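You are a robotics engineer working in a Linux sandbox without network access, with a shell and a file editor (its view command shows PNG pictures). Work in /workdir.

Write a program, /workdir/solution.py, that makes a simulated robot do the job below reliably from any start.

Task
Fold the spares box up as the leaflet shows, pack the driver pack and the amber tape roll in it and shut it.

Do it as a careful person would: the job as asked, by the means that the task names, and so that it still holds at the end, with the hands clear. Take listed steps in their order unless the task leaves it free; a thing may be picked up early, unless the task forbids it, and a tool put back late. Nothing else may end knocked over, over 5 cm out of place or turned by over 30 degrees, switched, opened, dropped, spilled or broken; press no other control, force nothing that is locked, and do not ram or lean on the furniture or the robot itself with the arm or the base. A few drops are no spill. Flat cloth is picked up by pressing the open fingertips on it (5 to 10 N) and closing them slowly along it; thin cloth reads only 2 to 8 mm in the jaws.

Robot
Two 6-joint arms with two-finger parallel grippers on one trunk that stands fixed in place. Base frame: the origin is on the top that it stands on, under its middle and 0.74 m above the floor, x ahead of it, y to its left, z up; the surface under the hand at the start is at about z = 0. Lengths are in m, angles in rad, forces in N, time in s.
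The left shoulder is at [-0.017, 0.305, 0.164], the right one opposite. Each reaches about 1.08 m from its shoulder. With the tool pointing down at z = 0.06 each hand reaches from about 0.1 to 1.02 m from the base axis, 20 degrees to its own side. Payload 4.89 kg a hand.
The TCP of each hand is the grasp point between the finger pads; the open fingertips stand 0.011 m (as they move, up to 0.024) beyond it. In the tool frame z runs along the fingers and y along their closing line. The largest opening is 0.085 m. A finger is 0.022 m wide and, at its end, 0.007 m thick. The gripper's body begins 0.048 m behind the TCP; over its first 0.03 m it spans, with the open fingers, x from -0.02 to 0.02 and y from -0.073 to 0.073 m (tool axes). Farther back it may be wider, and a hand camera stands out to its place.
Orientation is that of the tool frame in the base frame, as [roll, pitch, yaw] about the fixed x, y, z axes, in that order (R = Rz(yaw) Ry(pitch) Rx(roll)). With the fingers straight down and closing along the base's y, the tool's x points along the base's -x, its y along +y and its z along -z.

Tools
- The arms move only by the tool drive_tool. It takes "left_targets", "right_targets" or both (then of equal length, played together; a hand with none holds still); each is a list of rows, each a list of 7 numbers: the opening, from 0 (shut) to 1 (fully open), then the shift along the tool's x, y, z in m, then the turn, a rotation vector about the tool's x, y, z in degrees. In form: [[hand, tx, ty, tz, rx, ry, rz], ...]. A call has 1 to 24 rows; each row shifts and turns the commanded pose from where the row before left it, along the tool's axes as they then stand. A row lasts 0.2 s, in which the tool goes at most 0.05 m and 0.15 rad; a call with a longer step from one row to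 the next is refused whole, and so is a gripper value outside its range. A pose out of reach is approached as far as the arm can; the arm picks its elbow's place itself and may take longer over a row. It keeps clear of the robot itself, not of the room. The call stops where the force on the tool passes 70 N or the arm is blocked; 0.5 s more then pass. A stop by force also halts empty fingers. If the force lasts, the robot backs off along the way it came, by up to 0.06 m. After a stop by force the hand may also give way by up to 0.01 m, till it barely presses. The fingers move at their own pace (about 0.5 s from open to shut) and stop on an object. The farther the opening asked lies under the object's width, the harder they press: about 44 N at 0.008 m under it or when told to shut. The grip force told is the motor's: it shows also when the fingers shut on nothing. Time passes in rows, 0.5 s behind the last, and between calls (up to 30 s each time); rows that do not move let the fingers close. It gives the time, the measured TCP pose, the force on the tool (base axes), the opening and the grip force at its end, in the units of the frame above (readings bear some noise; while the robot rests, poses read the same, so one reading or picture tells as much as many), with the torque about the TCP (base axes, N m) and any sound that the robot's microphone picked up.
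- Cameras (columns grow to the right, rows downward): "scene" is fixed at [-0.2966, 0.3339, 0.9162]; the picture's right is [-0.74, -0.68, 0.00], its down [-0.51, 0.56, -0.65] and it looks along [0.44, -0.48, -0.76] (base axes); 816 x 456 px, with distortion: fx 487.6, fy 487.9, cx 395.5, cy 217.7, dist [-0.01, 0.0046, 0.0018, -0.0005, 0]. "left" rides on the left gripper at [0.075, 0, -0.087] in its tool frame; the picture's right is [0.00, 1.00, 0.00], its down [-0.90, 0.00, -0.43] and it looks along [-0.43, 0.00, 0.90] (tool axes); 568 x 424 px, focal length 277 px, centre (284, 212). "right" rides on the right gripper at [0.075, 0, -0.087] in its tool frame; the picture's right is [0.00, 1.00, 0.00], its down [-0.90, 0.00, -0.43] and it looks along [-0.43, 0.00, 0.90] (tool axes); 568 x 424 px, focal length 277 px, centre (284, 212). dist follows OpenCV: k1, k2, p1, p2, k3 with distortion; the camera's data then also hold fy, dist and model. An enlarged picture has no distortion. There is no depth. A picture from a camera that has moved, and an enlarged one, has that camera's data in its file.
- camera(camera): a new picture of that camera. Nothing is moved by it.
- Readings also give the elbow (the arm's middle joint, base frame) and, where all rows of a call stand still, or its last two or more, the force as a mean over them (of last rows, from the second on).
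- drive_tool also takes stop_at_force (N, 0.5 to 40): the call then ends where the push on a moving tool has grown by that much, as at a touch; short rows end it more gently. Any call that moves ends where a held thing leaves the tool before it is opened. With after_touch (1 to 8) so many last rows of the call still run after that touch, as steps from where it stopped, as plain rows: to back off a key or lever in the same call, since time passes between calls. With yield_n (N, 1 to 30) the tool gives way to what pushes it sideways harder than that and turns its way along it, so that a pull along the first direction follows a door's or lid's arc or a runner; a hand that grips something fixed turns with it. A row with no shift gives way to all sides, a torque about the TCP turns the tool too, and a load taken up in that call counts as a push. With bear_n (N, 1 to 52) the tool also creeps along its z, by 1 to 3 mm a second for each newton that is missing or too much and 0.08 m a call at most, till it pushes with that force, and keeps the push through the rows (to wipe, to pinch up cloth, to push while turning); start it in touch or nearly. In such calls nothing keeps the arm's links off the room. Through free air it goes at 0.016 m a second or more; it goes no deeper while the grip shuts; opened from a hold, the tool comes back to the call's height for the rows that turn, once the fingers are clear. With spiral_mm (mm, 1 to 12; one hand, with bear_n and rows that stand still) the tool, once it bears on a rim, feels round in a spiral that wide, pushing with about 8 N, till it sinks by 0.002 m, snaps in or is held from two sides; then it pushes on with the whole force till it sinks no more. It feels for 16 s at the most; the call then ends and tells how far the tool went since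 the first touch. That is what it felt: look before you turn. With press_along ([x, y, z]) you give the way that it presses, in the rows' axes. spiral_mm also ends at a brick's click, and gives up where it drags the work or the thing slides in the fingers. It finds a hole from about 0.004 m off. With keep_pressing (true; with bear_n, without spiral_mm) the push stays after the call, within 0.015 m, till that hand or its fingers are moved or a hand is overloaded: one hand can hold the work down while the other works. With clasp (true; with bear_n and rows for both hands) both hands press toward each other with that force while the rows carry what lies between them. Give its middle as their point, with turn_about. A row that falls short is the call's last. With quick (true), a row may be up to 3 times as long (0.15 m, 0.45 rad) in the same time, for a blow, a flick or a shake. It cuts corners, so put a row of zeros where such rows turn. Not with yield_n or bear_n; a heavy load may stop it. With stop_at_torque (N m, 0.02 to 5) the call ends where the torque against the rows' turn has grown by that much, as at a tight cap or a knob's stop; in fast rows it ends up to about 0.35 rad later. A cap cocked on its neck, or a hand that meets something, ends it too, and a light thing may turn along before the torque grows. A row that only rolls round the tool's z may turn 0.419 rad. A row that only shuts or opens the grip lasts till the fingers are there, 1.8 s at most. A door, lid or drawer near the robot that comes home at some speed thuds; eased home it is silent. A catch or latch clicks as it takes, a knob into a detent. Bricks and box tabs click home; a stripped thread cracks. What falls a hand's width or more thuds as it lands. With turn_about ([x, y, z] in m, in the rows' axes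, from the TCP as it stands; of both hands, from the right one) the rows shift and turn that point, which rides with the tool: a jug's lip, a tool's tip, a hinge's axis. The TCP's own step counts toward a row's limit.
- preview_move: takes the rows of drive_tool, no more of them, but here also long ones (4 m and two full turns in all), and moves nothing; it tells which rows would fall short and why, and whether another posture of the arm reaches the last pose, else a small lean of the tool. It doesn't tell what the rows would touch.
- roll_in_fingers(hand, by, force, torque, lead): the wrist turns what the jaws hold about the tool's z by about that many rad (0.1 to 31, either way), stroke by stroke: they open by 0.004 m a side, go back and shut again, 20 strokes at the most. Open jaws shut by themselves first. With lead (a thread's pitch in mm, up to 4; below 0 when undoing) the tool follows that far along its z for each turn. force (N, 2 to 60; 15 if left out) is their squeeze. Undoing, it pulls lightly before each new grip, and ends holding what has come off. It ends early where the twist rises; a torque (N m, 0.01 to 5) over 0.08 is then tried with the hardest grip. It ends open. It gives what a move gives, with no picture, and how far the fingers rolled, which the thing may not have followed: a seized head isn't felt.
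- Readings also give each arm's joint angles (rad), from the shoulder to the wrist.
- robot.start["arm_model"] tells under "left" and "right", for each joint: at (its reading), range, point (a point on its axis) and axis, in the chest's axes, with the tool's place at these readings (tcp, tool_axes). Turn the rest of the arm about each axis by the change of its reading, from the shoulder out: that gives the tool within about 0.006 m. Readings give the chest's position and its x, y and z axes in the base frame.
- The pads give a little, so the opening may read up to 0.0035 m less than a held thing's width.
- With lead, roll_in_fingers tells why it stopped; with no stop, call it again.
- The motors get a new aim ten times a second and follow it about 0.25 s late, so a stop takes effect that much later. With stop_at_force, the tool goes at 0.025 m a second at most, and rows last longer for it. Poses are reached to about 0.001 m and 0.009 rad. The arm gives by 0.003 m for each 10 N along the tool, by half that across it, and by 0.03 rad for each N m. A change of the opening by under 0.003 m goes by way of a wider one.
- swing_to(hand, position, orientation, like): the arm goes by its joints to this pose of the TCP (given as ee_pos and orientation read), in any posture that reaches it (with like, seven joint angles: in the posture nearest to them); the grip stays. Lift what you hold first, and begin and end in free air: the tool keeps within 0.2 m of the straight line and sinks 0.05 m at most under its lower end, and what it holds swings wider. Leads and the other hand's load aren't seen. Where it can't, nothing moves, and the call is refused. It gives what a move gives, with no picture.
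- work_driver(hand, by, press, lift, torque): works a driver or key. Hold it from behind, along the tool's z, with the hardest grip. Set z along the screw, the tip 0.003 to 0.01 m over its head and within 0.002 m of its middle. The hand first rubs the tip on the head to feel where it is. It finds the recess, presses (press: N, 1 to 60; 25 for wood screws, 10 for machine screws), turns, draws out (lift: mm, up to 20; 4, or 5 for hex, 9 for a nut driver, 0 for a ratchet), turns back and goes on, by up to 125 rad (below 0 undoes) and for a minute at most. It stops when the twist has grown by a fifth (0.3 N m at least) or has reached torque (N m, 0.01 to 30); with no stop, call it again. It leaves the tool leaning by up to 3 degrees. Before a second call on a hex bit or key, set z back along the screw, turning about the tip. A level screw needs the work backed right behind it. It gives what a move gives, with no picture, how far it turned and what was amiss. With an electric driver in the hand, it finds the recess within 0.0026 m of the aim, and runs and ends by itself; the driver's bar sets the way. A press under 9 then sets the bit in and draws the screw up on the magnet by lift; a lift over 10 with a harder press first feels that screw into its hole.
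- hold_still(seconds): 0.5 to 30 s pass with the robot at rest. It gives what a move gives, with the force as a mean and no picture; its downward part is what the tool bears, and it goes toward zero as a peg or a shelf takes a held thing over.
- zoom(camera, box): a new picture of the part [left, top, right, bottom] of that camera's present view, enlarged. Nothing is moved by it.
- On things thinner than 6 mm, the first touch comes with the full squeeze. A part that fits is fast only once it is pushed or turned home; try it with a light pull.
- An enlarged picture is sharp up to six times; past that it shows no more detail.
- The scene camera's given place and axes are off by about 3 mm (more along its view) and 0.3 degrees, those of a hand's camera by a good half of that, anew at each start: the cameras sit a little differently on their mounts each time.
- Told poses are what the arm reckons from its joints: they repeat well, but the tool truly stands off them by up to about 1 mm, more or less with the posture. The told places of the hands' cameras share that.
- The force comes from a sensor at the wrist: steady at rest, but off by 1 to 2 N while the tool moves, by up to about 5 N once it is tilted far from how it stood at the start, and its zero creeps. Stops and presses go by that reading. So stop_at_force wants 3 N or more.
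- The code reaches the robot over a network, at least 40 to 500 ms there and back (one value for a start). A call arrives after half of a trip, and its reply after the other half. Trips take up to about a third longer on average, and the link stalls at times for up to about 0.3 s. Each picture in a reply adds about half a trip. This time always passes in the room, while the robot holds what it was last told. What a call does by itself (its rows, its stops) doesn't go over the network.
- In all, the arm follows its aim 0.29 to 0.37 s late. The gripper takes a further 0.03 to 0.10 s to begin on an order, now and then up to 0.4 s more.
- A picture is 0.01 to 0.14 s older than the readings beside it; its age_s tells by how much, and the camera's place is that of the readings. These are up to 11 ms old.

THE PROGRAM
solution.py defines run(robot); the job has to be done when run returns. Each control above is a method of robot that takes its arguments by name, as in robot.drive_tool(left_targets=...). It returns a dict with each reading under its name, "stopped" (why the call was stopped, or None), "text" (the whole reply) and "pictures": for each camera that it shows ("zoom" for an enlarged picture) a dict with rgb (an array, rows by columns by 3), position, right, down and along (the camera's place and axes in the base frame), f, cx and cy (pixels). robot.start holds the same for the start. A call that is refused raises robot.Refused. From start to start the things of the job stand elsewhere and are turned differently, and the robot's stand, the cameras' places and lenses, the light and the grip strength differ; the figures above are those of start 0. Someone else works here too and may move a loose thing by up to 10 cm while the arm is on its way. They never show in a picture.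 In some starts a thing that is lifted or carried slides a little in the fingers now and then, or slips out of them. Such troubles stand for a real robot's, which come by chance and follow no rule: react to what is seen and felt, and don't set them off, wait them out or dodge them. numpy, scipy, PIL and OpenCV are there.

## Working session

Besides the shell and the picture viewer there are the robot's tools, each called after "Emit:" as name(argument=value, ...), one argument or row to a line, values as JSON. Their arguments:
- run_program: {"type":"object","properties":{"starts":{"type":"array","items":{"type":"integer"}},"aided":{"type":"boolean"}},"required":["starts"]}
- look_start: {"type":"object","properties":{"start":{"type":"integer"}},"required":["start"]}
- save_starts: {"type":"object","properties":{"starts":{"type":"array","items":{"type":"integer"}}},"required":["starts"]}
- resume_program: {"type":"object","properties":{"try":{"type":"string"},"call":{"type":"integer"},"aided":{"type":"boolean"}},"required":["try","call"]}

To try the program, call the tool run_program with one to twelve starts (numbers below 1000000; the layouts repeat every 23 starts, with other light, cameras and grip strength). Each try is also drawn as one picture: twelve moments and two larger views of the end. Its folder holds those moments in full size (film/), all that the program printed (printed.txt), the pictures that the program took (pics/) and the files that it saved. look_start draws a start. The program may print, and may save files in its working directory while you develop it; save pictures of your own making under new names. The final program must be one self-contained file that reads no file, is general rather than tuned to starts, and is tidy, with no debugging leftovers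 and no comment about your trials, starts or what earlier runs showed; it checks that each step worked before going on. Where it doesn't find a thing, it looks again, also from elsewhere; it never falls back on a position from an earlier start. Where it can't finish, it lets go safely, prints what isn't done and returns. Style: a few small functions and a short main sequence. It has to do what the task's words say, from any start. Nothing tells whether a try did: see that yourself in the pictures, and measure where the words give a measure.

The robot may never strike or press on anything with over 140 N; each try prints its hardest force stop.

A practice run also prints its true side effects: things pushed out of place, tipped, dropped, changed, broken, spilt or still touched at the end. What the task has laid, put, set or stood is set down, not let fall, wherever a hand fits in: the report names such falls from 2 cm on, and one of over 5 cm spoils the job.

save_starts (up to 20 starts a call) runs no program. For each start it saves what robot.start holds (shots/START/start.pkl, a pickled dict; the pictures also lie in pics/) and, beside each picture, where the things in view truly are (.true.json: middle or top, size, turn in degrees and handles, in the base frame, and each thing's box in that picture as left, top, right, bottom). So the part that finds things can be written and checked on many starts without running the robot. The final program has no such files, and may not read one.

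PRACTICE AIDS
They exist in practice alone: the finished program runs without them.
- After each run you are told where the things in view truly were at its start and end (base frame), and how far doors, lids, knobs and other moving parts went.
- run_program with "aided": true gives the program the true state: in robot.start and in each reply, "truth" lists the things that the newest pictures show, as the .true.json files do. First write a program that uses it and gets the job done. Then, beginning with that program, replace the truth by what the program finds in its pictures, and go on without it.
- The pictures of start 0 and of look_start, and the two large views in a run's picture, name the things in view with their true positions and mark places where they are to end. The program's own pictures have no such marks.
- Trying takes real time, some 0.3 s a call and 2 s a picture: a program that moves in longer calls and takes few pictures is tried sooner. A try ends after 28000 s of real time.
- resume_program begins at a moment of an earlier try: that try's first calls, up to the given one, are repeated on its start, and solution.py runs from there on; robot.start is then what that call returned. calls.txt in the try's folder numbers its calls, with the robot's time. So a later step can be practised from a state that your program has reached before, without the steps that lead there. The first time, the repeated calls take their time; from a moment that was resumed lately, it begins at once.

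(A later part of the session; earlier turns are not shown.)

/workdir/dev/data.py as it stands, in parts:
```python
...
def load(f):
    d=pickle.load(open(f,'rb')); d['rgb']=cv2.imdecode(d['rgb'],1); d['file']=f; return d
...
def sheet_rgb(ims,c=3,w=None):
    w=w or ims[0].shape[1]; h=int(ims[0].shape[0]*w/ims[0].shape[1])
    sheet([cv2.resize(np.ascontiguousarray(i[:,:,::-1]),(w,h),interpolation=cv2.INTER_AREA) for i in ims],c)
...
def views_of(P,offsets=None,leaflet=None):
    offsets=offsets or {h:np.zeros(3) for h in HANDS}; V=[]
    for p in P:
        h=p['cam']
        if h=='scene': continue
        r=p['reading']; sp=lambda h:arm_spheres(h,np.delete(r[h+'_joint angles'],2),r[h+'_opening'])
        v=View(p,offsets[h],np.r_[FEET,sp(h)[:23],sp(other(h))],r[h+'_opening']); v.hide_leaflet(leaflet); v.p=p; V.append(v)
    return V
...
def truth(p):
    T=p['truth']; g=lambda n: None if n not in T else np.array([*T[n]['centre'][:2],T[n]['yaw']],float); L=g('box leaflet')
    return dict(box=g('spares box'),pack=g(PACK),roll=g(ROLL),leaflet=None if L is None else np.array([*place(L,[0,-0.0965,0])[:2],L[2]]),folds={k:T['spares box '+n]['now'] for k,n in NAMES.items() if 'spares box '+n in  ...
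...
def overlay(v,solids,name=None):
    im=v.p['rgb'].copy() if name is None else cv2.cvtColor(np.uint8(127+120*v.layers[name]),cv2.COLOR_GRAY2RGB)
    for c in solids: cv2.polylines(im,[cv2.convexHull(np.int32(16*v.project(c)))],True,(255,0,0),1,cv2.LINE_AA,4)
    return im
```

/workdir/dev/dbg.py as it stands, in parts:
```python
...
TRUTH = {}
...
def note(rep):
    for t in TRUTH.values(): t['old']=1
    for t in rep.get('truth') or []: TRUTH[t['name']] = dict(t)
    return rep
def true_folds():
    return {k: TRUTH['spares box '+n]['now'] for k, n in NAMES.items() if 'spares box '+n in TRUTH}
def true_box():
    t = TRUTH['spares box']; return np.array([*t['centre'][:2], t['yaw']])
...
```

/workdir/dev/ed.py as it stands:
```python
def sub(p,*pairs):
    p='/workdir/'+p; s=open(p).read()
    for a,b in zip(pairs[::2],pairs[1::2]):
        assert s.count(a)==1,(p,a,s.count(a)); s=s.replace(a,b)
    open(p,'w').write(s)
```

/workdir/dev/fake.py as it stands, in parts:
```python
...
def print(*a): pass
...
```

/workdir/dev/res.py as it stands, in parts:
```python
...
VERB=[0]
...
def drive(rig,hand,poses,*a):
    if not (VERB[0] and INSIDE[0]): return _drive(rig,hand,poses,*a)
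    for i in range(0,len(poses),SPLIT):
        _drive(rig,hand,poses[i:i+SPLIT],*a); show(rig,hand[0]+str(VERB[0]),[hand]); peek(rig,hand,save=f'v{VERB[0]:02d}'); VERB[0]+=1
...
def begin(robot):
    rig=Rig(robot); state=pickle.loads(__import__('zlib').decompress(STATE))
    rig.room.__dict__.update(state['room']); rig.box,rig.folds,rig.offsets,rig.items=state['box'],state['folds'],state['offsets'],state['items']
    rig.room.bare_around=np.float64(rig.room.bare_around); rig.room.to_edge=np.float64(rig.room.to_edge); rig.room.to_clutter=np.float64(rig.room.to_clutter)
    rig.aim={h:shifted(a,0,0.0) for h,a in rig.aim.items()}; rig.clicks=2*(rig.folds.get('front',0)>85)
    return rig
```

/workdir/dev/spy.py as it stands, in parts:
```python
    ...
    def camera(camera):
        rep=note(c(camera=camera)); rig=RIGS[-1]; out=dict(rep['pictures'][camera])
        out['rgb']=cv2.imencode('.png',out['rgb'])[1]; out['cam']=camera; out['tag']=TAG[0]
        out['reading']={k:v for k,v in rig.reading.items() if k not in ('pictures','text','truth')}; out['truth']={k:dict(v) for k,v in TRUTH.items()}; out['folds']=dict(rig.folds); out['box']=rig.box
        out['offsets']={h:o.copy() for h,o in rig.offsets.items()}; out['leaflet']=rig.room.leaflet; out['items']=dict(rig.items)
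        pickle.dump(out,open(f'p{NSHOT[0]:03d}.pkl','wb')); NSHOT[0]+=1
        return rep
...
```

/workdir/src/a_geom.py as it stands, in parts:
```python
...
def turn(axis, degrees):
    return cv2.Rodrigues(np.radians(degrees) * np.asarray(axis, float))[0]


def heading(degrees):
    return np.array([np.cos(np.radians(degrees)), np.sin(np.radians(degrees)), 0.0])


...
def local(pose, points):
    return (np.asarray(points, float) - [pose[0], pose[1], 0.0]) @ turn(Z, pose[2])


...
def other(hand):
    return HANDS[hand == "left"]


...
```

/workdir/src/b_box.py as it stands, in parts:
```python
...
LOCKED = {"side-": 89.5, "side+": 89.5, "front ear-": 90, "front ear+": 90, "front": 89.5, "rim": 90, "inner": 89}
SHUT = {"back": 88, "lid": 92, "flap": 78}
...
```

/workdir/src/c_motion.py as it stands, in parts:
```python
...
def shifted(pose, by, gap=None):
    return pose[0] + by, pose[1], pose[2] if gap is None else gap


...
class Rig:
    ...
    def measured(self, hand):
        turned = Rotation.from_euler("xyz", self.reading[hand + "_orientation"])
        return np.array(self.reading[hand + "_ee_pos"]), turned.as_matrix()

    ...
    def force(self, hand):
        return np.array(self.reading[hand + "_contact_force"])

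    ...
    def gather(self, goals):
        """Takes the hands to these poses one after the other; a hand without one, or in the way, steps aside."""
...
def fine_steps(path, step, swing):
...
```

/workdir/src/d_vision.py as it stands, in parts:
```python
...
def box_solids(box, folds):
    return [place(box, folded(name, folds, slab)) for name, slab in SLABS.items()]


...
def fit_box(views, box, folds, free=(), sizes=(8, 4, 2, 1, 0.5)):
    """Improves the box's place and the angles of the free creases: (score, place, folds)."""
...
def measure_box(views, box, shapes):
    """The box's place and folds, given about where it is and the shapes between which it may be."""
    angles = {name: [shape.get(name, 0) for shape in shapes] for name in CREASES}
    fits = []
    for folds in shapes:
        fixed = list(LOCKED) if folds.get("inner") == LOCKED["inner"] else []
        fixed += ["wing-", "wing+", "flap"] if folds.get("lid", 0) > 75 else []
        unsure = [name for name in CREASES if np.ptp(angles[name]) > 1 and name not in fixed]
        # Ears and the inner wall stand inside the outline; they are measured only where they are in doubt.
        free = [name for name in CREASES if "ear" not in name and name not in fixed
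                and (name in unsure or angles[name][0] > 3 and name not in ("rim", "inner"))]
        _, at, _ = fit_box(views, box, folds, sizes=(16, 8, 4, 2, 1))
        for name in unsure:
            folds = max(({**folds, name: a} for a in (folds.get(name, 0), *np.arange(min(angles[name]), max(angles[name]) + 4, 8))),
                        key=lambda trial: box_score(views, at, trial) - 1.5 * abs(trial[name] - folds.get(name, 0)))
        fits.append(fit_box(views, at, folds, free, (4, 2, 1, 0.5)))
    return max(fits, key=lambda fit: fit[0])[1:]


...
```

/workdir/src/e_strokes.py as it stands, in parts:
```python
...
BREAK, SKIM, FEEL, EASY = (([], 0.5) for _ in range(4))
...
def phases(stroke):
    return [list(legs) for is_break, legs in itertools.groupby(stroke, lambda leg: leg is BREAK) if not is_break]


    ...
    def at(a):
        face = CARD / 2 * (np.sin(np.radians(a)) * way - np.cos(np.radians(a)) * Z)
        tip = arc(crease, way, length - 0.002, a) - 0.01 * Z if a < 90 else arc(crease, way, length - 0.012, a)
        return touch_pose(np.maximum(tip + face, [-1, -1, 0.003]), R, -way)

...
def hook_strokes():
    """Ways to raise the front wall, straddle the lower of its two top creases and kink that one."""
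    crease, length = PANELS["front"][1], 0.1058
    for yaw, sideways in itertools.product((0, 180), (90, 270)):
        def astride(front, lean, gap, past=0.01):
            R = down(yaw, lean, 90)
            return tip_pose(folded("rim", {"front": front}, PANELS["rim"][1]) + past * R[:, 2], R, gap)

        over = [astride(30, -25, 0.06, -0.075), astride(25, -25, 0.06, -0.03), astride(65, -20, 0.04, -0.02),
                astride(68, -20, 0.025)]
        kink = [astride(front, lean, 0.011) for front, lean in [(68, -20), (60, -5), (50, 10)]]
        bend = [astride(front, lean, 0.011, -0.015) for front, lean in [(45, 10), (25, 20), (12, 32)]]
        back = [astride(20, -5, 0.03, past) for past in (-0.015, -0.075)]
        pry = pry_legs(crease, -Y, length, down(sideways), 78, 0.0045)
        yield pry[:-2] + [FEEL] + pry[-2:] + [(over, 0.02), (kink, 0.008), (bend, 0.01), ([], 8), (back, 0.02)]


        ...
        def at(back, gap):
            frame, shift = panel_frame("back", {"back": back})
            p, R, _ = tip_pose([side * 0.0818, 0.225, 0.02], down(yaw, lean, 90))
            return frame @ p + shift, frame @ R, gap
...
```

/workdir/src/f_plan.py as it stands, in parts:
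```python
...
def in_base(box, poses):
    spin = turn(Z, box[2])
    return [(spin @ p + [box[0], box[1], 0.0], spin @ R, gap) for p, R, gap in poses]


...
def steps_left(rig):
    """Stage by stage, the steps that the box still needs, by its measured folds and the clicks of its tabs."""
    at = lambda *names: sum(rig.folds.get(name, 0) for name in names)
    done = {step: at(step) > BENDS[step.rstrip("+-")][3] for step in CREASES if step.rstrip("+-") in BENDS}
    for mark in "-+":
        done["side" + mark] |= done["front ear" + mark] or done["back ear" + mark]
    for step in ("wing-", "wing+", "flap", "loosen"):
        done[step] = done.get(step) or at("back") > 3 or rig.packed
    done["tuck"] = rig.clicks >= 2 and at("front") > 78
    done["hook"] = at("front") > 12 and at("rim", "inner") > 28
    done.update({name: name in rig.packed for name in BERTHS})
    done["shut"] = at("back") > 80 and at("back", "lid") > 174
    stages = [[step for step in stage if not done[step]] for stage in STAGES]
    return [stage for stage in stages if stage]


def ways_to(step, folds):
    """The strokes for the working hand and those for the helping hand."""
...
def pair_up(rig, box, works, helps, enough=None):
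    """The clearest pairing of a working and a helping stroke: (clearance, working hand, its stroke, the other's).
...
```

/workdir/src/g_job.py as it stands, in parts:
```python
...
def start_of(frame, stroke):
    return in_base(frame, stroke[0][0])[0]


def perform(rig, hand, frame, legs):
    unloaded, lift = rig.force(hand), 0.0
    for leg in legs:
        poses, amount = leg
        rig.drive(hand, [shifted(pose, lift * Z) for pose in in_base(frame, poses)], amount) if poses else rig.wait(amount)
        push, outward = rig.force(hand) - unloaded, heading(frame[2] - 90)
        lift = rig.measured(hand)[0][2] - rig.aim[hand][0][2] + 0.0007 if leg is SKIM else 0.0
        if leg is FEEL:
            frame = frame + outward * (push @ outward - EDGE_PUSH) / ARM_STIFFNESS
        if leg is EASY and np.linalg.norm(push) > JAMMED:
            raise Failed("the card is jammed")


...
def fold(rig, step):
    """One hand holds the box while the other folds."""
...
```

```bash
cd /workdir; dev/l
```

```text
#### /workdir/runs/091_start18
0.7 10.5 4 0.16 -204.2,24.2 F-2,7 | -197.2,24.9 F-10,0 | -197.2,24.9 F-10,0 | -196.3,32.1 F-12,0 | 0.007 [-0.0, 2.4, 1.8, 1.5] [   0.289   -0.083 -160.   ]
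0.7 10.5 4 0 -204.5,24.1 F-2,6 | -196.7,24.6 F-8,0 | -196.6,24.6 F-11,0 | -196.1,32.1 F-10,1 | 0.009 [-0.0, 3.5, 2.2, 1.8] [   0.289   -0.083 -160.   ]
0.7 10.5 1 0.16 -204.7,24.1 F-1,5 | -196.4,25.0 F-9,-0 | -196.4,25.0 F-9,-0 | -196.0,32.0 F-10,-0 | 0.008 [-0.0, 3.4, 2.2, 1.7] [   0.289   -0.083 -160.   ]
0.7 7 4 0.16 -204.3,24.2 F-2,7 | -196.4,24.6 F-9,0 | -196.4,25.0 F-7,0 | -195.9,32.4 F-9,0 | 0.009 [0.3, 3.2, 1.6, 1.2] [   0.289   -0.083 -160.   ]
0 10.5 4 0.16 -204.7,24.0 F-3,7 | -196.5,24.1 F-7,1 | -196.3,24.1 F-12,3 | -195.7,31.3 F-13,1 | 0.008 [-0.0, 3.3, 2.2, 1.7] [   0.289   -0.084 -160.   ]
0.7 15 4 0.16 -204.3,24.0 F1,6 | -196.2,24.6 F-9,1 | -196.1,24.6 F-11,0 | -195.3,31.5 F-14,1 | 0.008 [-0.0, 2.9, 2.4, 1.9] [   0.289   -0.084 -159.   ]
0.7 22 4 0.16 -204.6,24.1 F-3,7 | -196.0,24.5 F-7,1 | -194.9,24.5 F-18,3 | -193.4,31.7 F-17,2 | 0.007 [-0.0, 1.8, 3.3, 3.0] [   0.289   -0.086 -159.   ]
-1 22 4 0.16 -204.5,24.2 F-2,7 | -195.1,24.3 F-4,4 | -194.6,24.5 F-22,9 | -192.9,29.9 F-19,1 | 0.007 [-0.0, 2.0, 3.0, 2.7] [   0.289   -0.086 -159.   ]
1.5 10 4 0.16 -204.3,24.2 F-2,7 | -195.0,26.2 F-4,-0 | -194.4,25.5 F-9,0 | -194.2,33.4 F-10,1 | 0.009 [-0.0, 3.2, 2.5, 2.1] [   0.289   -0.085 -159.   ]
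end t 518.1 cpu 2
```

```bash
cd /workdir; cat > dev/t2.py <<'E'
def _run(robot):
    rig=begin(robot)
    _, hand, stroke, hold = pair_up(rig, rig.box, *map(Choice, ways_to('hook', rig.folds)))
    rig.gather({hand: start_of(rig.box, stroke), other(hand): start_of(rig.box, hold)})
    perform(rig,other(hand),rig.box,phases(hold)[0])
    Q=turn(Z,-rig.box[2]); inw=heading(rig.box[2]+90)
    st=lambda: 'aim %.1f,%.1f at %.1f,%.1f F%.0f,%.0f |'%(*(1000*local(rig.box,rig.aim[hand][0]))[1:],*(1000*local(rig.box,rig.measured(hand)[0]))[1:],*(Q@rig.force(hand))[1:])
    perform(rig,hand,rig.box,stroke[:5]); print(st())
    P=fine_steps([rig.aim[hand]]+in_base(rig.box,stroke[5][0]),0.004,1)
    for i in range(0,16,2):
        rig.drive(hand,P[i:i+2])
        Image.fromarray(note(robot.camera(camera=hand))['pictures'][hand]['rgb']).save(f'v{i:02d}.png'); f=true_folds()
        print(st(),TRUTH['spares box inner wall']['centre'][2],[f[k] for k in ('back','front','rim','inner')],true_box())
E
dev/b spy state res t2
```

```text
(no output)
```

Emit:
resume_program(
  try="087_start18",
  call=175,
  aided=true,
)

```text
start 18: the program ran to its end; ended at 426 s after 25 calls; force stops 0; side effects: spares box back is still touched; picture: runs/092_start18/film.png
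truly, at the start (base frame, m): spares box middle [0.161, -0.044, 0.002], turned 173.0 degrees; spares box inside top [0.161, -0.045, 0.003], turned 173.0 degrees; amber tape roll middle [0.254, 0.224, 0.008], turned -159.0 degrees; box leaflet middle [0.532, -0.064, 0.133], turned -70.0 degrees; spares box left front ear middle [0.285, 0.05, 0.002], turned to -0.0 degrees (shut 90.0, open 0.0); spares box left side middle [0.273, -0.057, 0.002], turned to 0.0 degrees (shut 90.0, open 0.0); clogged hot end middle [0.38, 1.07, 0.06], turned -90.0 degrees; spares box left back ear middle [0.26, -0.163, 0.002], turned to 0.0 degrees (shut 90.0, open 0.0); spares box front wall middle [0.174, 0.063, 0.002], turned to -0.0 degrees (shut 90.0, open 0.0); spares box wall top middle [0.177, 0.092, 0.002], turned to -0.0 degrees (shut 90.0, open 0.0); new hot end middle [0.38, 1.11, 0.06], turned -90.0 degrees; spares box inner wall middle [0.181, 0.12, 0.002], turned to -0.0 degrees (shut 90.0, open 0.0)
truly, at the end (base frame, m): spares box middle [0.289, -0.083, 0.002], turned -160.0 degrees; spares box inside top [0.289, -0.085, 0.004], turned -160.0 degrees; amber tape roll middle [0.254, 0.224, 0.008], turned -159.0 degrees; spares box back wall middle [0.326, -0.184, 0.001], turned to 0.5 degrees (shut 90.0, open 0.0); spares box left back ear middle [0.373, -0.136, 0.03], turned to 90.2 degrees (shut 90.0, open 0.0); spares box right back ear middle [0.259, -0.178, 0.03], turned to 89.7 degrees (shut 90.0, open 0.0); spares box inner wall middle [0.232, 0.071, 0.002], turned to -0.9 degrees (shut 90.0, open 0.0); spares box wall top middle [0.242, 0.045, 0.003], turned to -0.9 degrees (shut 90.0, open 0.0); spares box lid middle [0.361, -0.28, 0.002], turned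 to 0.2 degrees (shut 90.0, open 0.0); spares box front wall middle [0.252, 0.018, 0.003], turned to -0.5 degrees (shut 90.0, open 0.0); spares box right front ear middle [0.204, -0.027, 0.031], turned to 81.1 degrees (shut 90.0, open 0.0); spares box left front ear middle [0.317, 0.015, 0.031], turned to 81.9 degrees (shut 90.0, open 0.0); spares box left lid wing middle [0.458, -0.248, 0.002], turned to 0.1 degrees (shut 90.0, open 0.0); spares box right lid wing middle [0.267, -0.318, 0.002], turned to 0.2 degrees (shut 90.0, open 0.0); spares box left side middle [0.372, -0.053, 0.028], turned to 84.6 degrees (shut 90.0, open 0.0); spares box right side middle [0.205, -0.114, 0.028], turned to 84.0 degrees (shut 90.0, open 0.0)
truly, parts that move: spares box left front ear turns from 90 (shut) to 0 (open) degrees: -0 at the start, -0 to 82 on the way, 81.9 at the end; spares box left side turns from 90 (shut) to 0 (open) degrees: 0 at the start, 0 to 84.7 on the way, 84.6 at the end; spares box left back ear turns from 90 (shut) to 0 (open) degrees: 0 at the start, 0 to 90.2 on the way, 90.2 at the end; spares box front wall turns from 90 (shut) to 0 (open) degrees: -0 at the start, -0.5 to 12.3 on the way, -0.5 at the end; spares box wall top turns from 90 (shut) to 0 (open) degrees: -0 at the start, -0.9 to 14.2 on the way, -0.9 at the end; spares box inner wall turns from 90 (shut) to 0 (open) degrees: -0 at the start, -0.9 to 13.4 on the way, -0.9 at the end; spares box right back ear turns from 90 (shut) to 0 (open) degrees: 89.7 at the start, 89.7 to 89.7 on the way, 89.7 at the end; spares box right front ear turns from 90 (shut) to 0 (open) degrees: 81.1 at the start, 81.1 to 81.1 on the way, 81.1 at the end
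```

```bash
cd /workdir; dev/l
```

```text
#### /workdir/runs/092_start18
aim -194.0,24.9 at -197.4,24.7 F-10,-0 |
aim -193.3,31.9 at -196.9,31.2 F-10,0 | 0.007 [0.4, 2.1, 0.6, 0.3] [   0.289   -0.083 -160.   ]
aim -192.5,39.0 at -195.6,38.4 F-11,1 | 0.011 [-0.0, 3.9, 4.0, 3.5] [   0.289   -0.083 -160.   ]
aim -190.8,45.6 at -194.2,45.6 F-11,1 | 0.015 [-0.0, 5.3, 6.5, 6.0] [   0.289   -0.083 -160.   ]
aim -189.1,52.3 at -191.9,52.3 F-10,1 | 0.019 [-0.0, 6.2, 9.5, 8.9] [   0.289   -0.083 -160.   ]
aim -186.8,58.8 at -189.0,59.5 F-9,2 | 0.024 [0.0, 8.5, 11.6, 10.8] [   0.289   -0.083 -160.   ]
aim -183.9,65.1 at -186.1,65.3 F-9,2 | 0.028 [0.0, 9.9, 13.7, 13.0] [   0.289   -0.083 -160.   ]
aim -181.1,71.3 at -182.7,71.9 F-6,2 | 0.032 [0.0, 12.3, 14.2, 13.4] [   0.289   -0.083 -160.   ]
aim -177.2,77.0 at -177.5,76.8 F-0,0 | 0.002 [0.5, -0.5, -0.9, -0.9] [   0.289   -0.083 -160.   ]
end t 426.0 cpu 3
```

```bash
cd /workdir/dev && python3 - <<'E'
from ed import sub
sub('src/e_strokes.py','''        yield pry[:-2] + [FEEL] + pry[-2:] + [(over''','''        # A first small lift leaves the edge off the table, so that the finger then reaches past it.
        nudge = [shifted(pry[3][0][-1], 0.011 * Z - out * Y) for out in (0, 0.01)]
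        pry[4:4] = [(nudge, 0.003), *pry[1:4], FEEL]
        yield pry + [(over''')
sub('src/g_job.py','+ 0.0007 if','+ 0.0003 if')
E
cd ..; sed -i 's/stroke\[:5\]/stroke[:9]/; s/stroke\[5\]/stroke[9]/; s/range(0,16,2)/range(0,40,4)/; s/i:i+2/i:i+4/' dev/t2.py; dev/b spy state res t2
```

```text
(no output)
```

Emit:
resume_program(
  try="087_start18",
  call=175,
  aided=true,
)

```text
start 18: the program ran to its end; ended at 442 s after 33 calls; force stops 0; side effects: spares box inner is still touched; spares box back is still touched; picture: runs/093_start18/film.png
truly, at the start (base frame, m): spares box middle [0.161, -0.044, 0.002], turned 173.0 degrees; spares box inside top [0.161, -0.045, 0.003], turned 173.0 degrees; amber tape roll middle [0.254, 0.224, 0.008], turned -159.0 degrees; box leaflet middle [0.532, -0.064, 0.133], turned -70.0 degrees; spares box left front ear middle [0.285, 0.05, 0.002], turned to -0.0 degrees (shut 90.0, open 0.0); spares box left side middle [0.273, -0.057, 0.002], turned to 0.0 degrees (shut 90.0, open 0.0); clogged hot end middle [0.38, 1.07, 0.06], turned -90.0 degrees; spares box left back ear middle [0.26, -0.163, 0.002], turned to 0.0 degrees (shut 90.0, open 0.0); spares box front wall middle [0.174, 0.063, 0.002], turned to -0.0 degrees (shut 90.0, open 0.0); spares box wall top middle [0.177, 0.092, 0.002], turned to -0.0 degrees (shut 90.0, open 0.0); new hot end middle [0.38, 1.11, 0.06], turned -90.0 degrees; spares box inner wall middle [0.181, 0.12, 0.002], turned to -0.0 degrees (shut 90.0, open 0.0)
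truly, at the end (base frame, m): spares box middle [0.289, -0.083, 0.002], turned -160.0 degrees; spares box inside top [0.289, -0.084, 0.003], turned -160.0 degrees; spares box back wall middle [0.326, -0.184, 0.001], turned to 0.0 degrees (shut 90.0, open 0.0); spares box inner wall middle [0.253, 0.016, 0.077], turned to 9.9 degrees (shut 90.0, open 0.0); spares box left back ear middle [0.373, -0.135, 0.03], turned to 90.2 degrees (shut 90.0, open 0.0); spares box wall top middle [0.252, 0.018, 0.049], turned to 26.0 degrees (shut 90.0, open 0.0); spares box right back ear middle [0.258, -0.178, 0.031], turned to 89.7 degrees (shut 90.0, open 0.0); spares box lid middle [0.361, -0.279, 0.002], turned to 0.3 degrees (shut 90.0, open 0.0); spares box front wall middle [0.256, 0.006, 0.024], turned to 59.4 degrees (shut 90.0, open 0.0); spares box right front ear middle [0.203, -0.027, 0.031], turned to 83.2 degrees (shut 90.0, open 0.0); spares box left front ear middle [0.318, 0.014, 0.03], turned to 83.7 degrees (shut 90.0, open 0.0); spares box left lid wing middle [0.457, -0.248, 0.002], turned to 0.1 degrees (shut 90.0, open 0.0); spares box right lid wing middle [0.266, -0.317, 0.002], turned to 0.2 degrees (shut 90.0, open 0.0); spares box left side middle [0.373, -0.052, 0.027], turned to 83.0 degrees (shut 90.0, open 0.0); spares box right side middle [0.204, -0.114, 0.027], turned to 82.1 degrees (shut 90.0, open 0.0); spares box lid flap middle [0.394, -0.371, 0.002], turned to 0.0 degrees (shut 90.0, open 0.0)
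truly, parts that move: spares box left front ear turns from 90 (shut) to 0 (open) degrees: -0 at the start, -0 to 83.7 on the way, 83.7 at the end; spares box left side turns from 90 (shut) to 0 (open) degrees: 0 at the start, 0 to 84.7 on the way, 83 at the end; spares box left back ear turns from 90 (shut) to 0 (open) degrees: 0 at the start, 0 to 90.2 on the way, 90.2 at the end; spares box front wall turns from 90 (shut) to 0 (open) degrees: -0 at the start, -0 to 59.4 on the way, 59.4 at the end; spares box wall top turns from 90 (shut) to 0 (open) degrees: -0 at the start, -0 to 27.8 on the way, 26 at the end; spares box inner wall turns from 90 (shut) to 0 (open) degrees: -0 at the start, -0 to 14.3 on the way, 9.9 at the end; spares box right back ear turns from 90 (shut) to 0 (open) degrees: 89.7 at the start, 89.7 to 89.7 on the way, 89.7 at the end; spares box right front ear turns from 90 (shut) to 0 (open) degrees: 81.1 at the start, 81.1 to 83.2 on the way, 83.2 at the end
```

```bash
cd /workdir; dev/l
```

```text
#### /workdir/runs/093_start18
aim -194.0,24.4 at -197.1,24.2 F-9,-0 |
aim -192.5,39.0 at -195.9,38.8 F-10,0 | 0.012 [0.0, 4.4, 3.9, 3.5] [   0.289   -0.083 -160.   ]
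aim -189.1,52.3 at -191.8,52.6 F-9,1 | 0.02 [0.0, 6.1, 10.1, 9.5] [   0.289   -0.083 -160.   ]
aim -183.9,65.1 at -186.3,65.4 F-8,2 | 0.029 [0.0, 10.2, 13.8, 13.0] [   0.289   -0.083 -160.   ]
aim -177.2,77.0 at -178.9,76.9 F-5,1 | 0.037 [0.0, 14.3, 19.3, 14.3] [   0.289   -0.083 -160.   ]
aim -169.1,88.1 at -170.4,88.1 F-5,1 | 0.045 [0.0, 20.6, 22.3, 14.3] [   0.289   -0.083 -160.   ]
aim -159.5,98.0 at -160.2,98.8 F-3,1 | 0.054 [0.0, 27.9, 25.1, 13.5] [   0.289   -0.083 -160.   ]
aim -148.4,106.1 at -149.4,107.2 F-3,1 | 0.062 [0.0, 36.4, 25.7, 11.9] [   0.289   -0.083 -160.   ]
aim -136.4,112.8 at -137.2,113.7 F-4,3 | 0.068 [0.0, 43.7, 26.9, 12.0] [   0.289   -0.083 -160.   ]
aim -123.7,117.9 at -124.0,119.0 F-4,4 | 0.073 [-0.0, 51.4, 27.8, 11.7] [   0.289   -0.083 -160.   ]
aim -113.8,120.9 at -114.1,121.2 F-3,2 | 0.077 [0.0, 59.4, 26.1, 9.9] [   0.289   -0.083 -160.   ]
end t 441.4 cpu 4
```

```bash
cd /workdir/dev; cat lay.py | head -12; cat > v5.py <<'E'
from data import *
S=[]
for d in sorted(glob.glob('../runs/08[27]_*')):
    F=sorted(glob.glob(d+'/p*.pkl'))[-2:]; P=[load(f) for f in F]; p=P[-1]; T=truth(p)
    if p['tag']!='shut' or T['folds'].get('lid',0)<85: continue
    V=views_of(P,p['offsets'],p['leaflet']); f={**p['folds'],**LOCKED,**SHUT}; out=[]
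    for lid in (76,80,84,88,92,96):
        s,b,_=fit_box(V,p['box'],{**f,'lid':lid}); out.append(s)
    print(d[8:],T['folds']['back'],T['folds']['lid'],np.round(np.array(out)-max(out)),{k:round(f[k]) for k in ('wing-','wing+','back ear-','back ear+')},[np.round(local(T['box'],v.position),2) for v in V])
    if d.endswith(('t16','t37')): S+=[overlay(v,box_solids(T['box'],f)) for v in V]
sheet_rgb(S,2)
E
python3 v5.py
```

```text
import sys,json,glob,pickle; sys.path.insert(0,'/workdir')
import numpy as np, cv2
src=''.join(open(f).read() for f in sorted(glob.glob('/workdir/src/*.py'))); exec(compile(src,'src','exec'))
def layout(k):
    T={}
    for f in glob.glob(f'/workdir/shots/{k}/pics/*.true.json'):
        for t in json.load(open(f))['things']: T[t['name']]=t
    g=lambda n: None if n not in T else np.array([*T[n]['centre'][:2],T[n]['yaw']],float)
    L=g('box leaflet')
    return dict(box=g('spares box'),pack=g('driver pack'),roll=g('amber tape roll'),leaflet=None if L is None else np.array([*place(L,[0,-0.0965,0])[:2],L[2]]),T=T)
S=230
def px(p): return np.round(np.c_[(0.75-np.atleast_2d(p)[:,1])*S,(0.75-np.atleast_2d(p)[:,0])*S]).astype(np.int32)
082_start0 87.5 91.9 [-2940. -1928.  -955.  -143.     0.     0.] {'wing-': 92, 'wing+': 93, 'back ear-': 88, 'back ear+': 90} [array([0.15, 0.04, 0.34]), array([-0.07, -0.05,  0.34])]
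082_start10 7.7 92.3 [-3081. -2122. -1096.  -241.     0.    -0.] {'wing-': 90, 'wing+': 97, 'back ear-': 90, 'back ear+': 88} [array([ 0.18, -0.01,  0.34]), array([-0.12,  0.02,  0.34])]
082_start12 87.5 92.3 [-1316.  -618.  -257.     0.   -10.   -10.] {'wing-': 92, 'wing+': 94, 'back ear-': 90, 'back ear+': 88} [array([0.16, 0.  , 0.34]), array([-0.1 , -0.12,  0.34])]
082_start4 87.5 92.2 [-3817. -2003.  -514.    -1.     0.     0.] {'wing-': 92, 'wing+': 94, 'back ear-': 90, 'back ear+': 90} [array([ 0.02, -0.15,  0.34]), array([-0.01,  0.14,  0.34])]
082_start5 87.5 91.5 [-2451. -1472.  -662.   -55.    -4.     0.] {'wing-': 95, 'wing+': 92, 'back ear-': 72, 'back ear+': 80} [array([ 0.09, -0.16,  0.34]), array([-0.05,  0.07,  0.34])]
082_start7 8.1 91.8 [-3818. -2245. -1055.  -108.    -0.     0.] {'wing-': 92, 'wing+': 94, 'back ear-': 90, 'back ear+': 90} [array([ 0.1 , -0.04,  0.34]), array([-0.05, -0.15,  0.34])]
082_start9 87.5 91.9 [-3098. -1886.  -871.  -112.     0.    -0.] {'wing-': 98, 'wing+': 88, 'back ear-': 80, 'back ear+': 90} [array([ 0.11, -0.02,  0.34]), array([-0.09,  0.04,  0.34])]
087_start13 87.5 92.0 [-4434. -2491. -1139.  -152.     0.     0.] {'wing-': 90, 'wing+': 95, 'back ear-': 88, 'back ear+': 88} [array([ 0.09, -0.05,  0.34]), array([-0.11,  0.06,  0.34])]
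087_start15 87.4 91.2 [-1854.  -668.   -57.    -1.     0.    -0.] {'wing-': 93, 'wing+': 93, 'back ear-': 88, 'back ear+': 88} [array([-0.04, -0.19,  0.34]), array([0.01, 0.05, 0.34])]
087_start16 87.5 92.1 [-4011. -2190.  -532.    -0.     0.     0.] {'wing-': 92, 'wing+': 93, 'back ear-': 88, 'back ear+': 88} [array([-0.04, -0.07,  0.34]), array([0.02, 0.17, 0.34])]
087_start19 87.5 91.8 [-4531. -2755. -1362.  -232.     0.     0.] {'wing-': 96, 'wing+': 92, 'back ear-': 80, 'back ear+': 80} [array([-0.12, -0.03,  0.34]), array([0.13, 0.05, 0.34])]
087_start20 87.5 91.8 [-2034. -1004.  -415.   -18.     0.     0.] {'wing-': 92, 'wing+': 94, 'back ear-': 90, 'back ear+': 72} [array([ 0.07, -0.14,  0.34]), array([0.05, 0.04, 0.34])]
087_start21 87.5 91.5 [-4791. -2876.  -859.  -148.     0.     0.] {'wing-': 91, 'wing+': 94, 'back ear-': 88, 'back ear+': 88} [array([ 0.15, -0.06,  0.34]), array([0.04, 0.13, 0.34])]
087_start22 87.5 92.0 [-4988. -2707.  -697.     0.   -23.   -23.] {'wing-': 89, 'wing+': 94, 'back ear-': 88, 'back ear+': 90} [array([ 0.11, -0.1 ,  0.34]), array([0.02, 0.11, 0.34])]
087_start25 87.5 91.9 [-3831. -2051.  -477.    -1.     0.     0.] {'wing-': 92, 'wing+': 92, 'back ear-': 90, 'back ear+': 90} [array([-0.02, -0.14,  0.34]), array([-0.03,  0.14,  0.34])]
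087_start37 87.5 91.9 [-3263. -2073.  -971.  -133.     0.    -0.] {'wing-': 94, 'wing+': 92, 'back ear-': 90, 'back ear+': 90} [array([ 0.08, -0.14,  0.33]), array([-0.11, -0.08,  0.34])]
```

View /workdir/tmp/a.png

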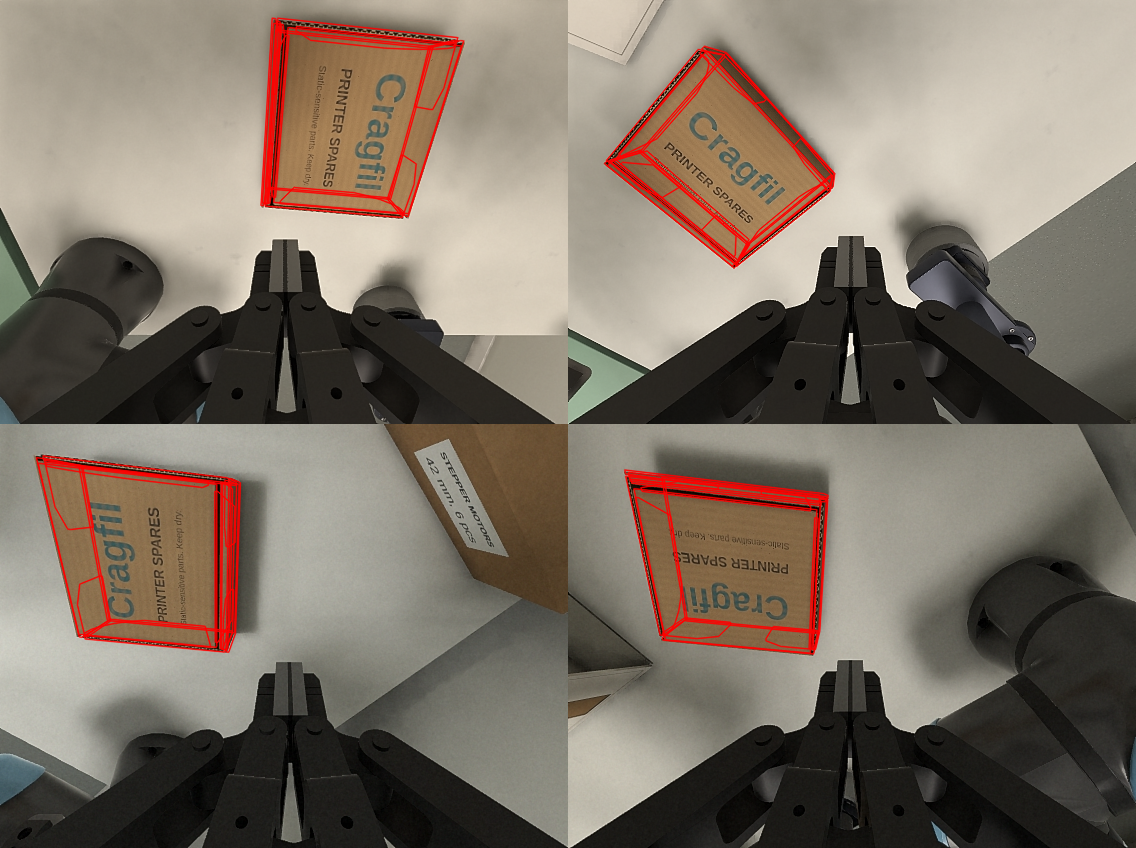

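```bash
cd /workdir/dev && python3 - <<'E'
from ed import sub
sub('src/d_vision.py','''["wing-", "wing+", "flap"] if folds''','''["back", "wing-", "wing+", "flap"] if folds''',
'''    return max(fits, key=lambda fit: fit[0])[1:]''','''    return max(fits, key=lambda fit: fit[0] + 60 * (fit is fits[0]))[1:]''',
'''the shapes between which it may be."""''','''the shapes it may have, the likeliest first."""''')
sub('src/f_plan.py','at("back", "lid") > 174','at("back", "lid") > 173')
E
cd ..; dev/at 87 17 tuck; cat > dev/t2.py <<'E'
SPLIT=3
def _run(robot):
    rig=begin(robot); VERB[0]=1; fold(rig,'tuck')
E
dev/b spy state res t2
```

```text
220 560.9 s camera tuck [  0.253   0.014 161.19 ] {'front': 26, 'rim': 43, 'inner': 6, 'back': 0, 'lid': 0, 'flap': 0, 'wing-': 0, 'side-': 84, 'front ear-': 80, 'back ear-': 90, 'wing+': 0, 'side+': 83, 'front ear+': 80, 'back ear+': 88}
```

Emit:
resume_program(
  try="087_start17",
  call=220,
  aided=true,
)

```text
start 17: the program ran to its end; ended at 641 s after 62 calls; force stops 0; side effects: none; picture: runs/094_start17/film.png
truly, at the start (base frame, m): spares box middle [0.126, -0.174, 0.002], turned 169.0 degrees; driver pack middle [0.086, 0.184, 0.009], turned -161.0 degrees; spares box inside top [0.126, -0.176, 0.003], turned 169.0 degrees; amber tape roll middle [0.259, 0.094, 0.008], turned 9.0 degrees; box leaflet middle [0.521, -0.107, 0.133], turned -104.0 degrees; motor carton middle [0.63, -0.74, 0.06], turned -94.0 degrees; spares box left lid wing middle [0.187, -0.402, 0.002], turned to 0.0 degrees (shut 90.0, open 0.0)
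truly, at the end (base frame, m): spares box middle [0.253, 0.017, 0.002], turned 161.0 degrees; driver pack middle [0.086, 0.184, 0.009], turned -161.0 degrees; spares box inside top [0.252, 0.015, 0.003], turned 161.0 degrees; spares box inner wall middle [0.281, 0.1, 0.057], turned to 49.6 degrees (shut 90.0, open 0.0); spares box wall top middle [0.289, 0.123, 0.045], turned to 57.4 degrees (shut 90.0, open 0.0); spares box front wall middle [0.284, 0.109, 0.022], turned to 51.3 degrees (shut 90.0, open 0.0); spares box right front ear middle [0.222, 0.114, 0.03], turned to 82.8 degrees (shut 90.0, open 0.0); spares box left back ear middle [0.284, -0.077, 0.029], turned to 88.9 degrees (shut 90.0, open 0.0); spares box right back ear middle [0.17, -0.037, 0.03], turned to 90.5 degrees (shut 90.0, open 0.0); spares box back wall middle [0.218, -0.085, 0.002], turned to -0.0 degrees (shut 90.0, open 0.0); spares box left side middle [0.337, -0.012, 0.027], turned to 85.6 degrees (shut 90.0, open 0.0); spares box right side middle [0.168, 0.046, 0.027], turned to 83.7 degrees (shut 90.0, open 0.0); spares box lid middle [0.186, -0.181, 0.002], turned to 0.0 degrees (shut 90.0, open 0.0); spares box left lid wing middle [0.281, -0.217, 0.002], turned to 0.1 degrees (shut 90.0, open 0.0); spares box right lid wing middle [0.088, -0.152, 0.002], turned to 0.1 degrees (shut 90.0, open 0.0); spares box lid flap middle [0.154, -0.274, 0.002], turned to 0.0 degrees (shut 90.0, open 0.0)
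truly, parts that move: spares box left lid wing turns from 90 (shut) to 0 (open) degrees: 0 at the start, 0 to 0.1 on the way, 0.1 at the end; spares box left side turns from 90 (shut) to 0 (open) degrees: 0 at the start, 0 to 142.7 on the way, 85.6 at the end; spares box front wall turns from 90 (shut) to 0 (open) degrees: -0 at the start, -0.1 to 89.8 on the way, 51.3 at the end; spares box back wall turns from 90 (shut) to 0 (open) degrees: -0 at the start, -0.3 to 2.6 on the way, -0 at the end; spares box wall top turns from 90 (shut) to 0 (open) degrees: -0 at the start, -0 to 97.4 on the way, 57.4 at the end; spares box inner wall turns from 90 (shut) to 0 (open) degrees: -0 at the start, -0 to 89 on the way, 49.6 at the end; spares box left front ear turns from 90 (shut) to 0 (open) degrees: -0 at the start, -18.5 to 141.9 on the way, 84.2 at the end; spares box left back ear turns from 90 (shut) to 0 (open) degrees: 0 at the start, -18.5 to 150.3 on the way, 88.9 at the end
```

```bash
cd /workdir; dev/l; cat dev/m.py
```

```text
#### /workdir/runs/094_start17
# tuck
r1 e=-1,0,0 F=-1,0,1 o=0 g=18 <> 0.253 0.015 161.0  S-=84 S+=82? FE-=84 FE+=83 BE-=89 BE+=91 FR=26 RIM=48 IN=1
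r2 e=-1,-1,10 F=3,8,32 o=0 g=12 <>  
l3 e=0,0,0 F=1,0,-1 o=56 g=0 <>  FR=28
l4 e=0,0,0 F=1,-2,0 o=56 g=0 <>  S-=84 S+=81 FE-=88 FE+=90 FR=80 RIM=70 IN=4
l5 e=0,-1,2 F=0,0,5 o=51 g=3 <>  S-=86 S+=85 FE-=96 FE+=99 FR=85 RIM=78 IN=10
r6 e=-1,-1,10 F=-4,6,31 o=0 g=12 <>  S-=88 S+=88 FE-=89 FE+=92 FR=84 RIM=87 IN=8
l7 e=0,0,1 F=1,0,3 o=50 g=1 <>  S-=89 S+=89 FE-=90 FR=85 RIM=90 IN=10
r8 e=-1,-1,10 F=-2,2,31 o=0 g=12 <>  FE+=89 FR=86 RIM=93 IN=13
l9 e=0,0,1 F=2,0,4 o=47 g=1 <>  S-=90 FR=88 RIM=97 IN=16
r10 e=-1,-1,10 F=-2,6,31 o=0 g=12 <> 0.253 0.016 161.0  IN=28
l11 e=0,0,0 F=1,1,4 o=40 g=2 <>  IN=30
r12 e=-1,-1,10 F=-4,5,30 o=0 g=12 <>  S+=90 IN=41
r13 e=-1,-1,10 F=-3,2,29 o=0 g=12 <>  
l14 e=0,0,1 F=1,1,3 o=33 g=2 <>  
l15 e=0,-1,0 F=1,-2,0 o=25 g=3 <>  FR=89 IN=55
l16 e=0,0,4 F=2,-1,10 o=22 g=20 <>  RIM=96 IN=64
l17 e=0,3,4 F=3,9,11 o=22 g=20 <>  RIM=94 IN=67
l18 e=0,4,5 F=5,14,13 o=18 g=19 <> 0.254 0.02 161.0  RIM=82 IN=85
l19 e=-1,-1,11 F=6,-8,32 o=18 g=20 <>  S-=89 S+=88 FE+=90 FR=90 RIM=78 IN=89
l20 e=0,0,-1 F=1,0,-1 o=30 g=0 <> 0.254 0.019 161.0  S-=86 S+=84 FE-=84 FE+=83 FR=52 RIM=57 IN=50
l21 e=0,0,1 F=1,0,2 o=0 g=17 <>  FE+=84 RIM=60 IN=52
l22 e=0,2,14 F=11,4,41 o=0 g=12 <>  S-=90 S+=90 FE-=88 FE+=88 FR=54 RIM=49 IN=72
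l23 e=0,0,0 F=1,0,0 o=0 g=18 <>  S-=89 S+=89 FE-=87 FE+=87 FR=53 RIM=59 IN=59
l24 e=0,0,0 F=0,0,-1 o=0 g=17 <>  S-=86 S+=84 FE-=84 FE+=83 FR=52 RIM=57 IN=50
r25 e=0,0,-1 F=-1,0,0 o=0 g=18 <> 0.253 0.017 161.0  
r26 e=0,0,-1 F=-1,0,0 o=0 g=17 <>  
end t 641.0 cpu 7
#!/usr/bin/env python3
"""montage: m.py [-c cols] [-w width] files... -> tmp/a.png ; names without / are taken from the newest run"""
import sys,glob,os
from PIL import Image, ImageDraw
a=sys.argv[1:]; cols=2; W=None; run=sorted(glob.glob('/workdir/runs/*'),key=lambda p:int(os.path.basename(p).split('_')[0]))[-1]
while a and a[0][0]=='-':
    if a[0]=='-c': cols=int(a[1])
    if a[0]=='-w': W=int(a[1])
    if a[0]=='-r': run=glob.glob(f'/workdir/runs/{int(a[1]):03d}_*')[0]
    a=a[2:]
fs=[]
for x in a:
    fs+=sorted(glob.glob(x if x[0]=='/' else os.path.join(run,x if x.endswith('g') else x+'.png')))
ims=[Image.open(f).convert('RGB') for f in fs]
if W: ims=[i.resize((W,int(i.height*W/i.width)),Image.LANCZOS) for i in ims]
w=max(i.width for i in ims); h=max(i.height for i in ims)
out=Image.new('RGB',(w*min(cols,len(ims)),h*((len(ims)+cols-1)//cols)))
for k,(i,f) in enumerate(zip(ims,fs)):
    ImageDraw.Draw(i).text((3,3),os.path.basename(os.path.dirname(f))[:14]+' '+os.path.basename(f)[:-4],fill=(255,0,0)); out.paste(i,((k%cols)*w,(k//cols)*h))
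out.save('/workdir/tmp/a.png'); print(run,len(fs),out.size)
```

```bash
cd /workdir; python3 dev/m.py v15 v16 v18 v19; dev/at 87 22 tuck; dev/b spy state res t2
```

```text
/workdir/runs/094_start17 4 (1136, 848)
220 531.9 s camera tuck [  0.36    0.214 157.486] {'side-': 82, 'side+': 82, 'front ear-': 80, 'front ear+': 82, 'back ear-': 88, 'back ear+': 90, 'front': 28, 'rim': 36, 'inner': 9}
```

View /workdir/tmp/a.png

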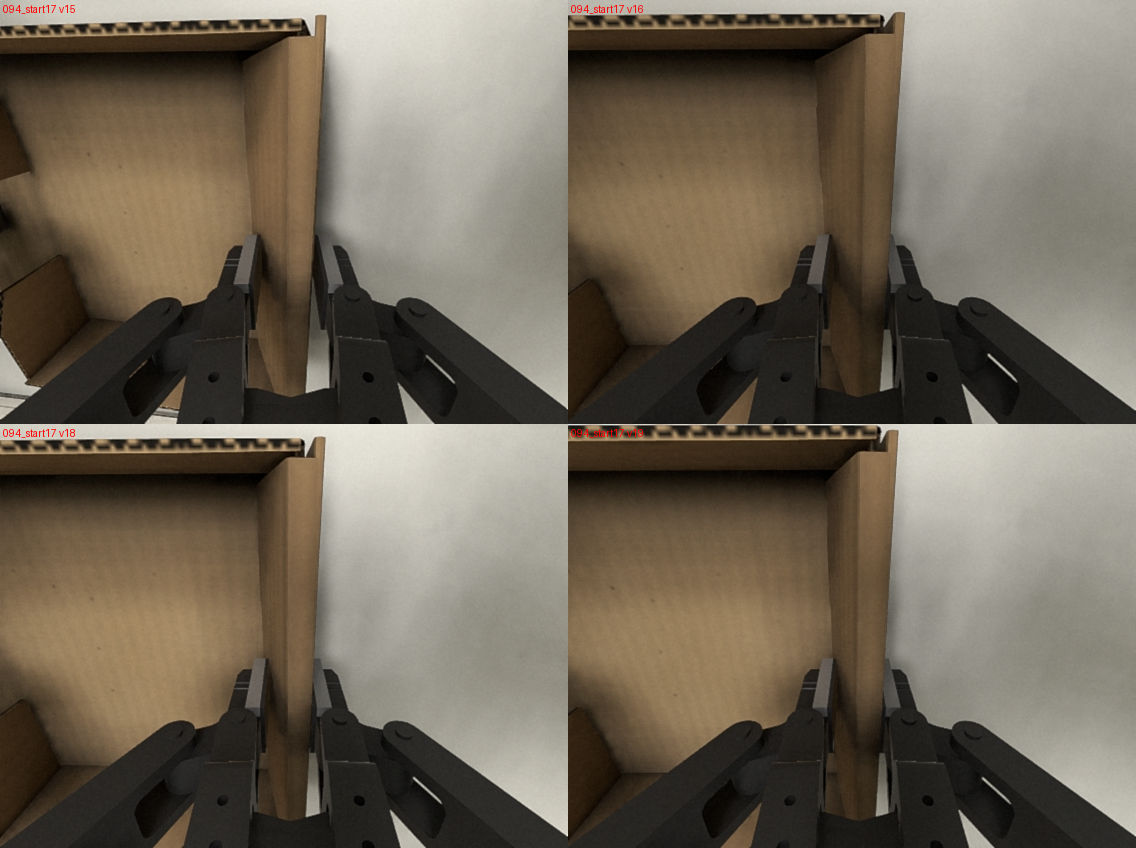

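Emit:
resume_program(
  try="087_start22",
  call=220,
  aided=true,
)

```text
start 22: the program ran to its end; ended at 592 s after 53 calls; force stops 0; side effects: none; picture: runs/095_start22/film.png
truly, at the start (base frame, m): spares box middle [0.231, -0.123, 0.002], turned -173.0 degrees; spares box inside top [0.231, -0.125, 0.003], turned -173.0 degrees; amber tape roll middle [0.085, 0.134, 0.008], turned -92.0 degrees; box leaflet middle [0.576, -0.098, 0.133], turned -91.0 degrees; spares box left back ear middle [0.356, -0.215, 0.002], turned to 0.0 degrees (shut 90.0, open 0.0); spares box left side middle [0.342, -0.109, 0.002], turned to 0.0 degrees (shut 90.0, open 0.0); spares box left lid wing middle [0.359, -0.321, 0.002], turned to 0.0 degrees (shut 90.0, open 0.0); spares box left front ear middle [0.328, -0.002, 0.002], turned to -0.0 degrees (shut 90.0, open 0.0); spares box back wall middle [0.245, -0.229, 0.002], turned to -0.0 degrees (shut 90.0, open 0.0); spares box lid middle [0.257, -0.331, 0.002], turned to 0.0 degrees (shut 90.0, open 0.0); spares box inner wall middle [0.21, 0.04, 0.002], turned to -0.0 degrees (shut 90.0, open 0.0); spares box wall top middle [0.214, 0.012, 0.002], turned to -0.0 degrees (shut 90.0, open 0.0)
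truly, at the end (base frame, m): spares box middle [0.36, 0.214, 0.002], turned 158.0 degrees; driver pack middle [0.518, -0.46, 0.009], turned 174.0 degrees; spares box inside top [0.36, 0.212, 0.003], turned 158.0 degrees; amber tape roll middle [0.085, 0.134, 0.008], turned -92.0 degrees; spares box wall top middle [0.39, 0.286, 0.052], turned to 94.8 degrees (shut 90.0, open 0.0); spares box front wall middle [0.391, 0.29, 0.027], turned to 89.5 degrees (shut 90.0, open 0.0); spares box inner wall middle [0.388, 0.283, 0.027], turned to 84.4 degrees (shut 90.0, open 0.0); spares box right front ear middle [0.337, 0.308, 0.027], turned to 89.6 degrees (shut 90.0, open 0.0); spares box right back ear middle [0.277, 0.163, 0.027], turned to 90.2 degrees (shut 90.0, open 0.0); spares box left back ear middle [0.385, 0.12, 0.027], turned to 91.0 degrees (shut 90.0, open 0.0); spares box back wall middle [0.32, 0.114, 0.002], turned to -0.0 degrees (shut 90.0, open 0.0); spares box right side middle [0.28, 0.247, 0.027], turned to 89.8 degrees (shut 90.0, open 0.0); spares box left side middle [0.44, 0.181, 0.027], turned to 89.8 degrees (shut 90.0, open 0.0); spares box lid middle [0.281, 0.02, 0.002], turned to 0.0 degrees (shut 90.0, open 0.0); spares box right lid wing middle [0.186, 0.055, 0.002], turned to 0.3 degrees (shut 90.0, open 0.0); spares box left lid wing middle [0.374, -0.021, 0.002], turned to 0.1 degrees (shut 90.0, open 0.0)
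truly, parts that move: spares box left back ear turns from 90 (shut) to 0 (open) degrees: 0 at the start, -17 to 152.9 on the way, 91 at the end; spares box left side turns from 90 (shut) to 0 (open) degrees: 0 at the start, 0 to 142.2 on the way, 89.8 at the end; spares box left lid wing turns from 90 (shut) to 0 (open) degrees: 0 at the start, 0 to 0.1 on the way, 0.1 at the end; spares box left front ear turns from 90 (shut) to 0 (open) degrees: -0 at the start, -17 to 138.8 on the way, 89.6 at the end; spares box back wall turns from 90 (shut) to 0 (open) degrees: -0 at the start, -0.3 to 1.8 on the way, -0 at the end; spares box lid turns from 90 (shut) to 0 (open) degrees: 0 at the start, -0.2 to 0.7 on the way, 0 at the end; spares box inner wall turns from 90 (shut) to 0 (open) degrees: -0 at the start, -0 to 108.4 on the way, 84.4 at the end; spares box wall top turns from 90 (shut) to 0 (open) degrees: -0 at the start, -0 to 97.2 on the way, 94.8 at the end
```

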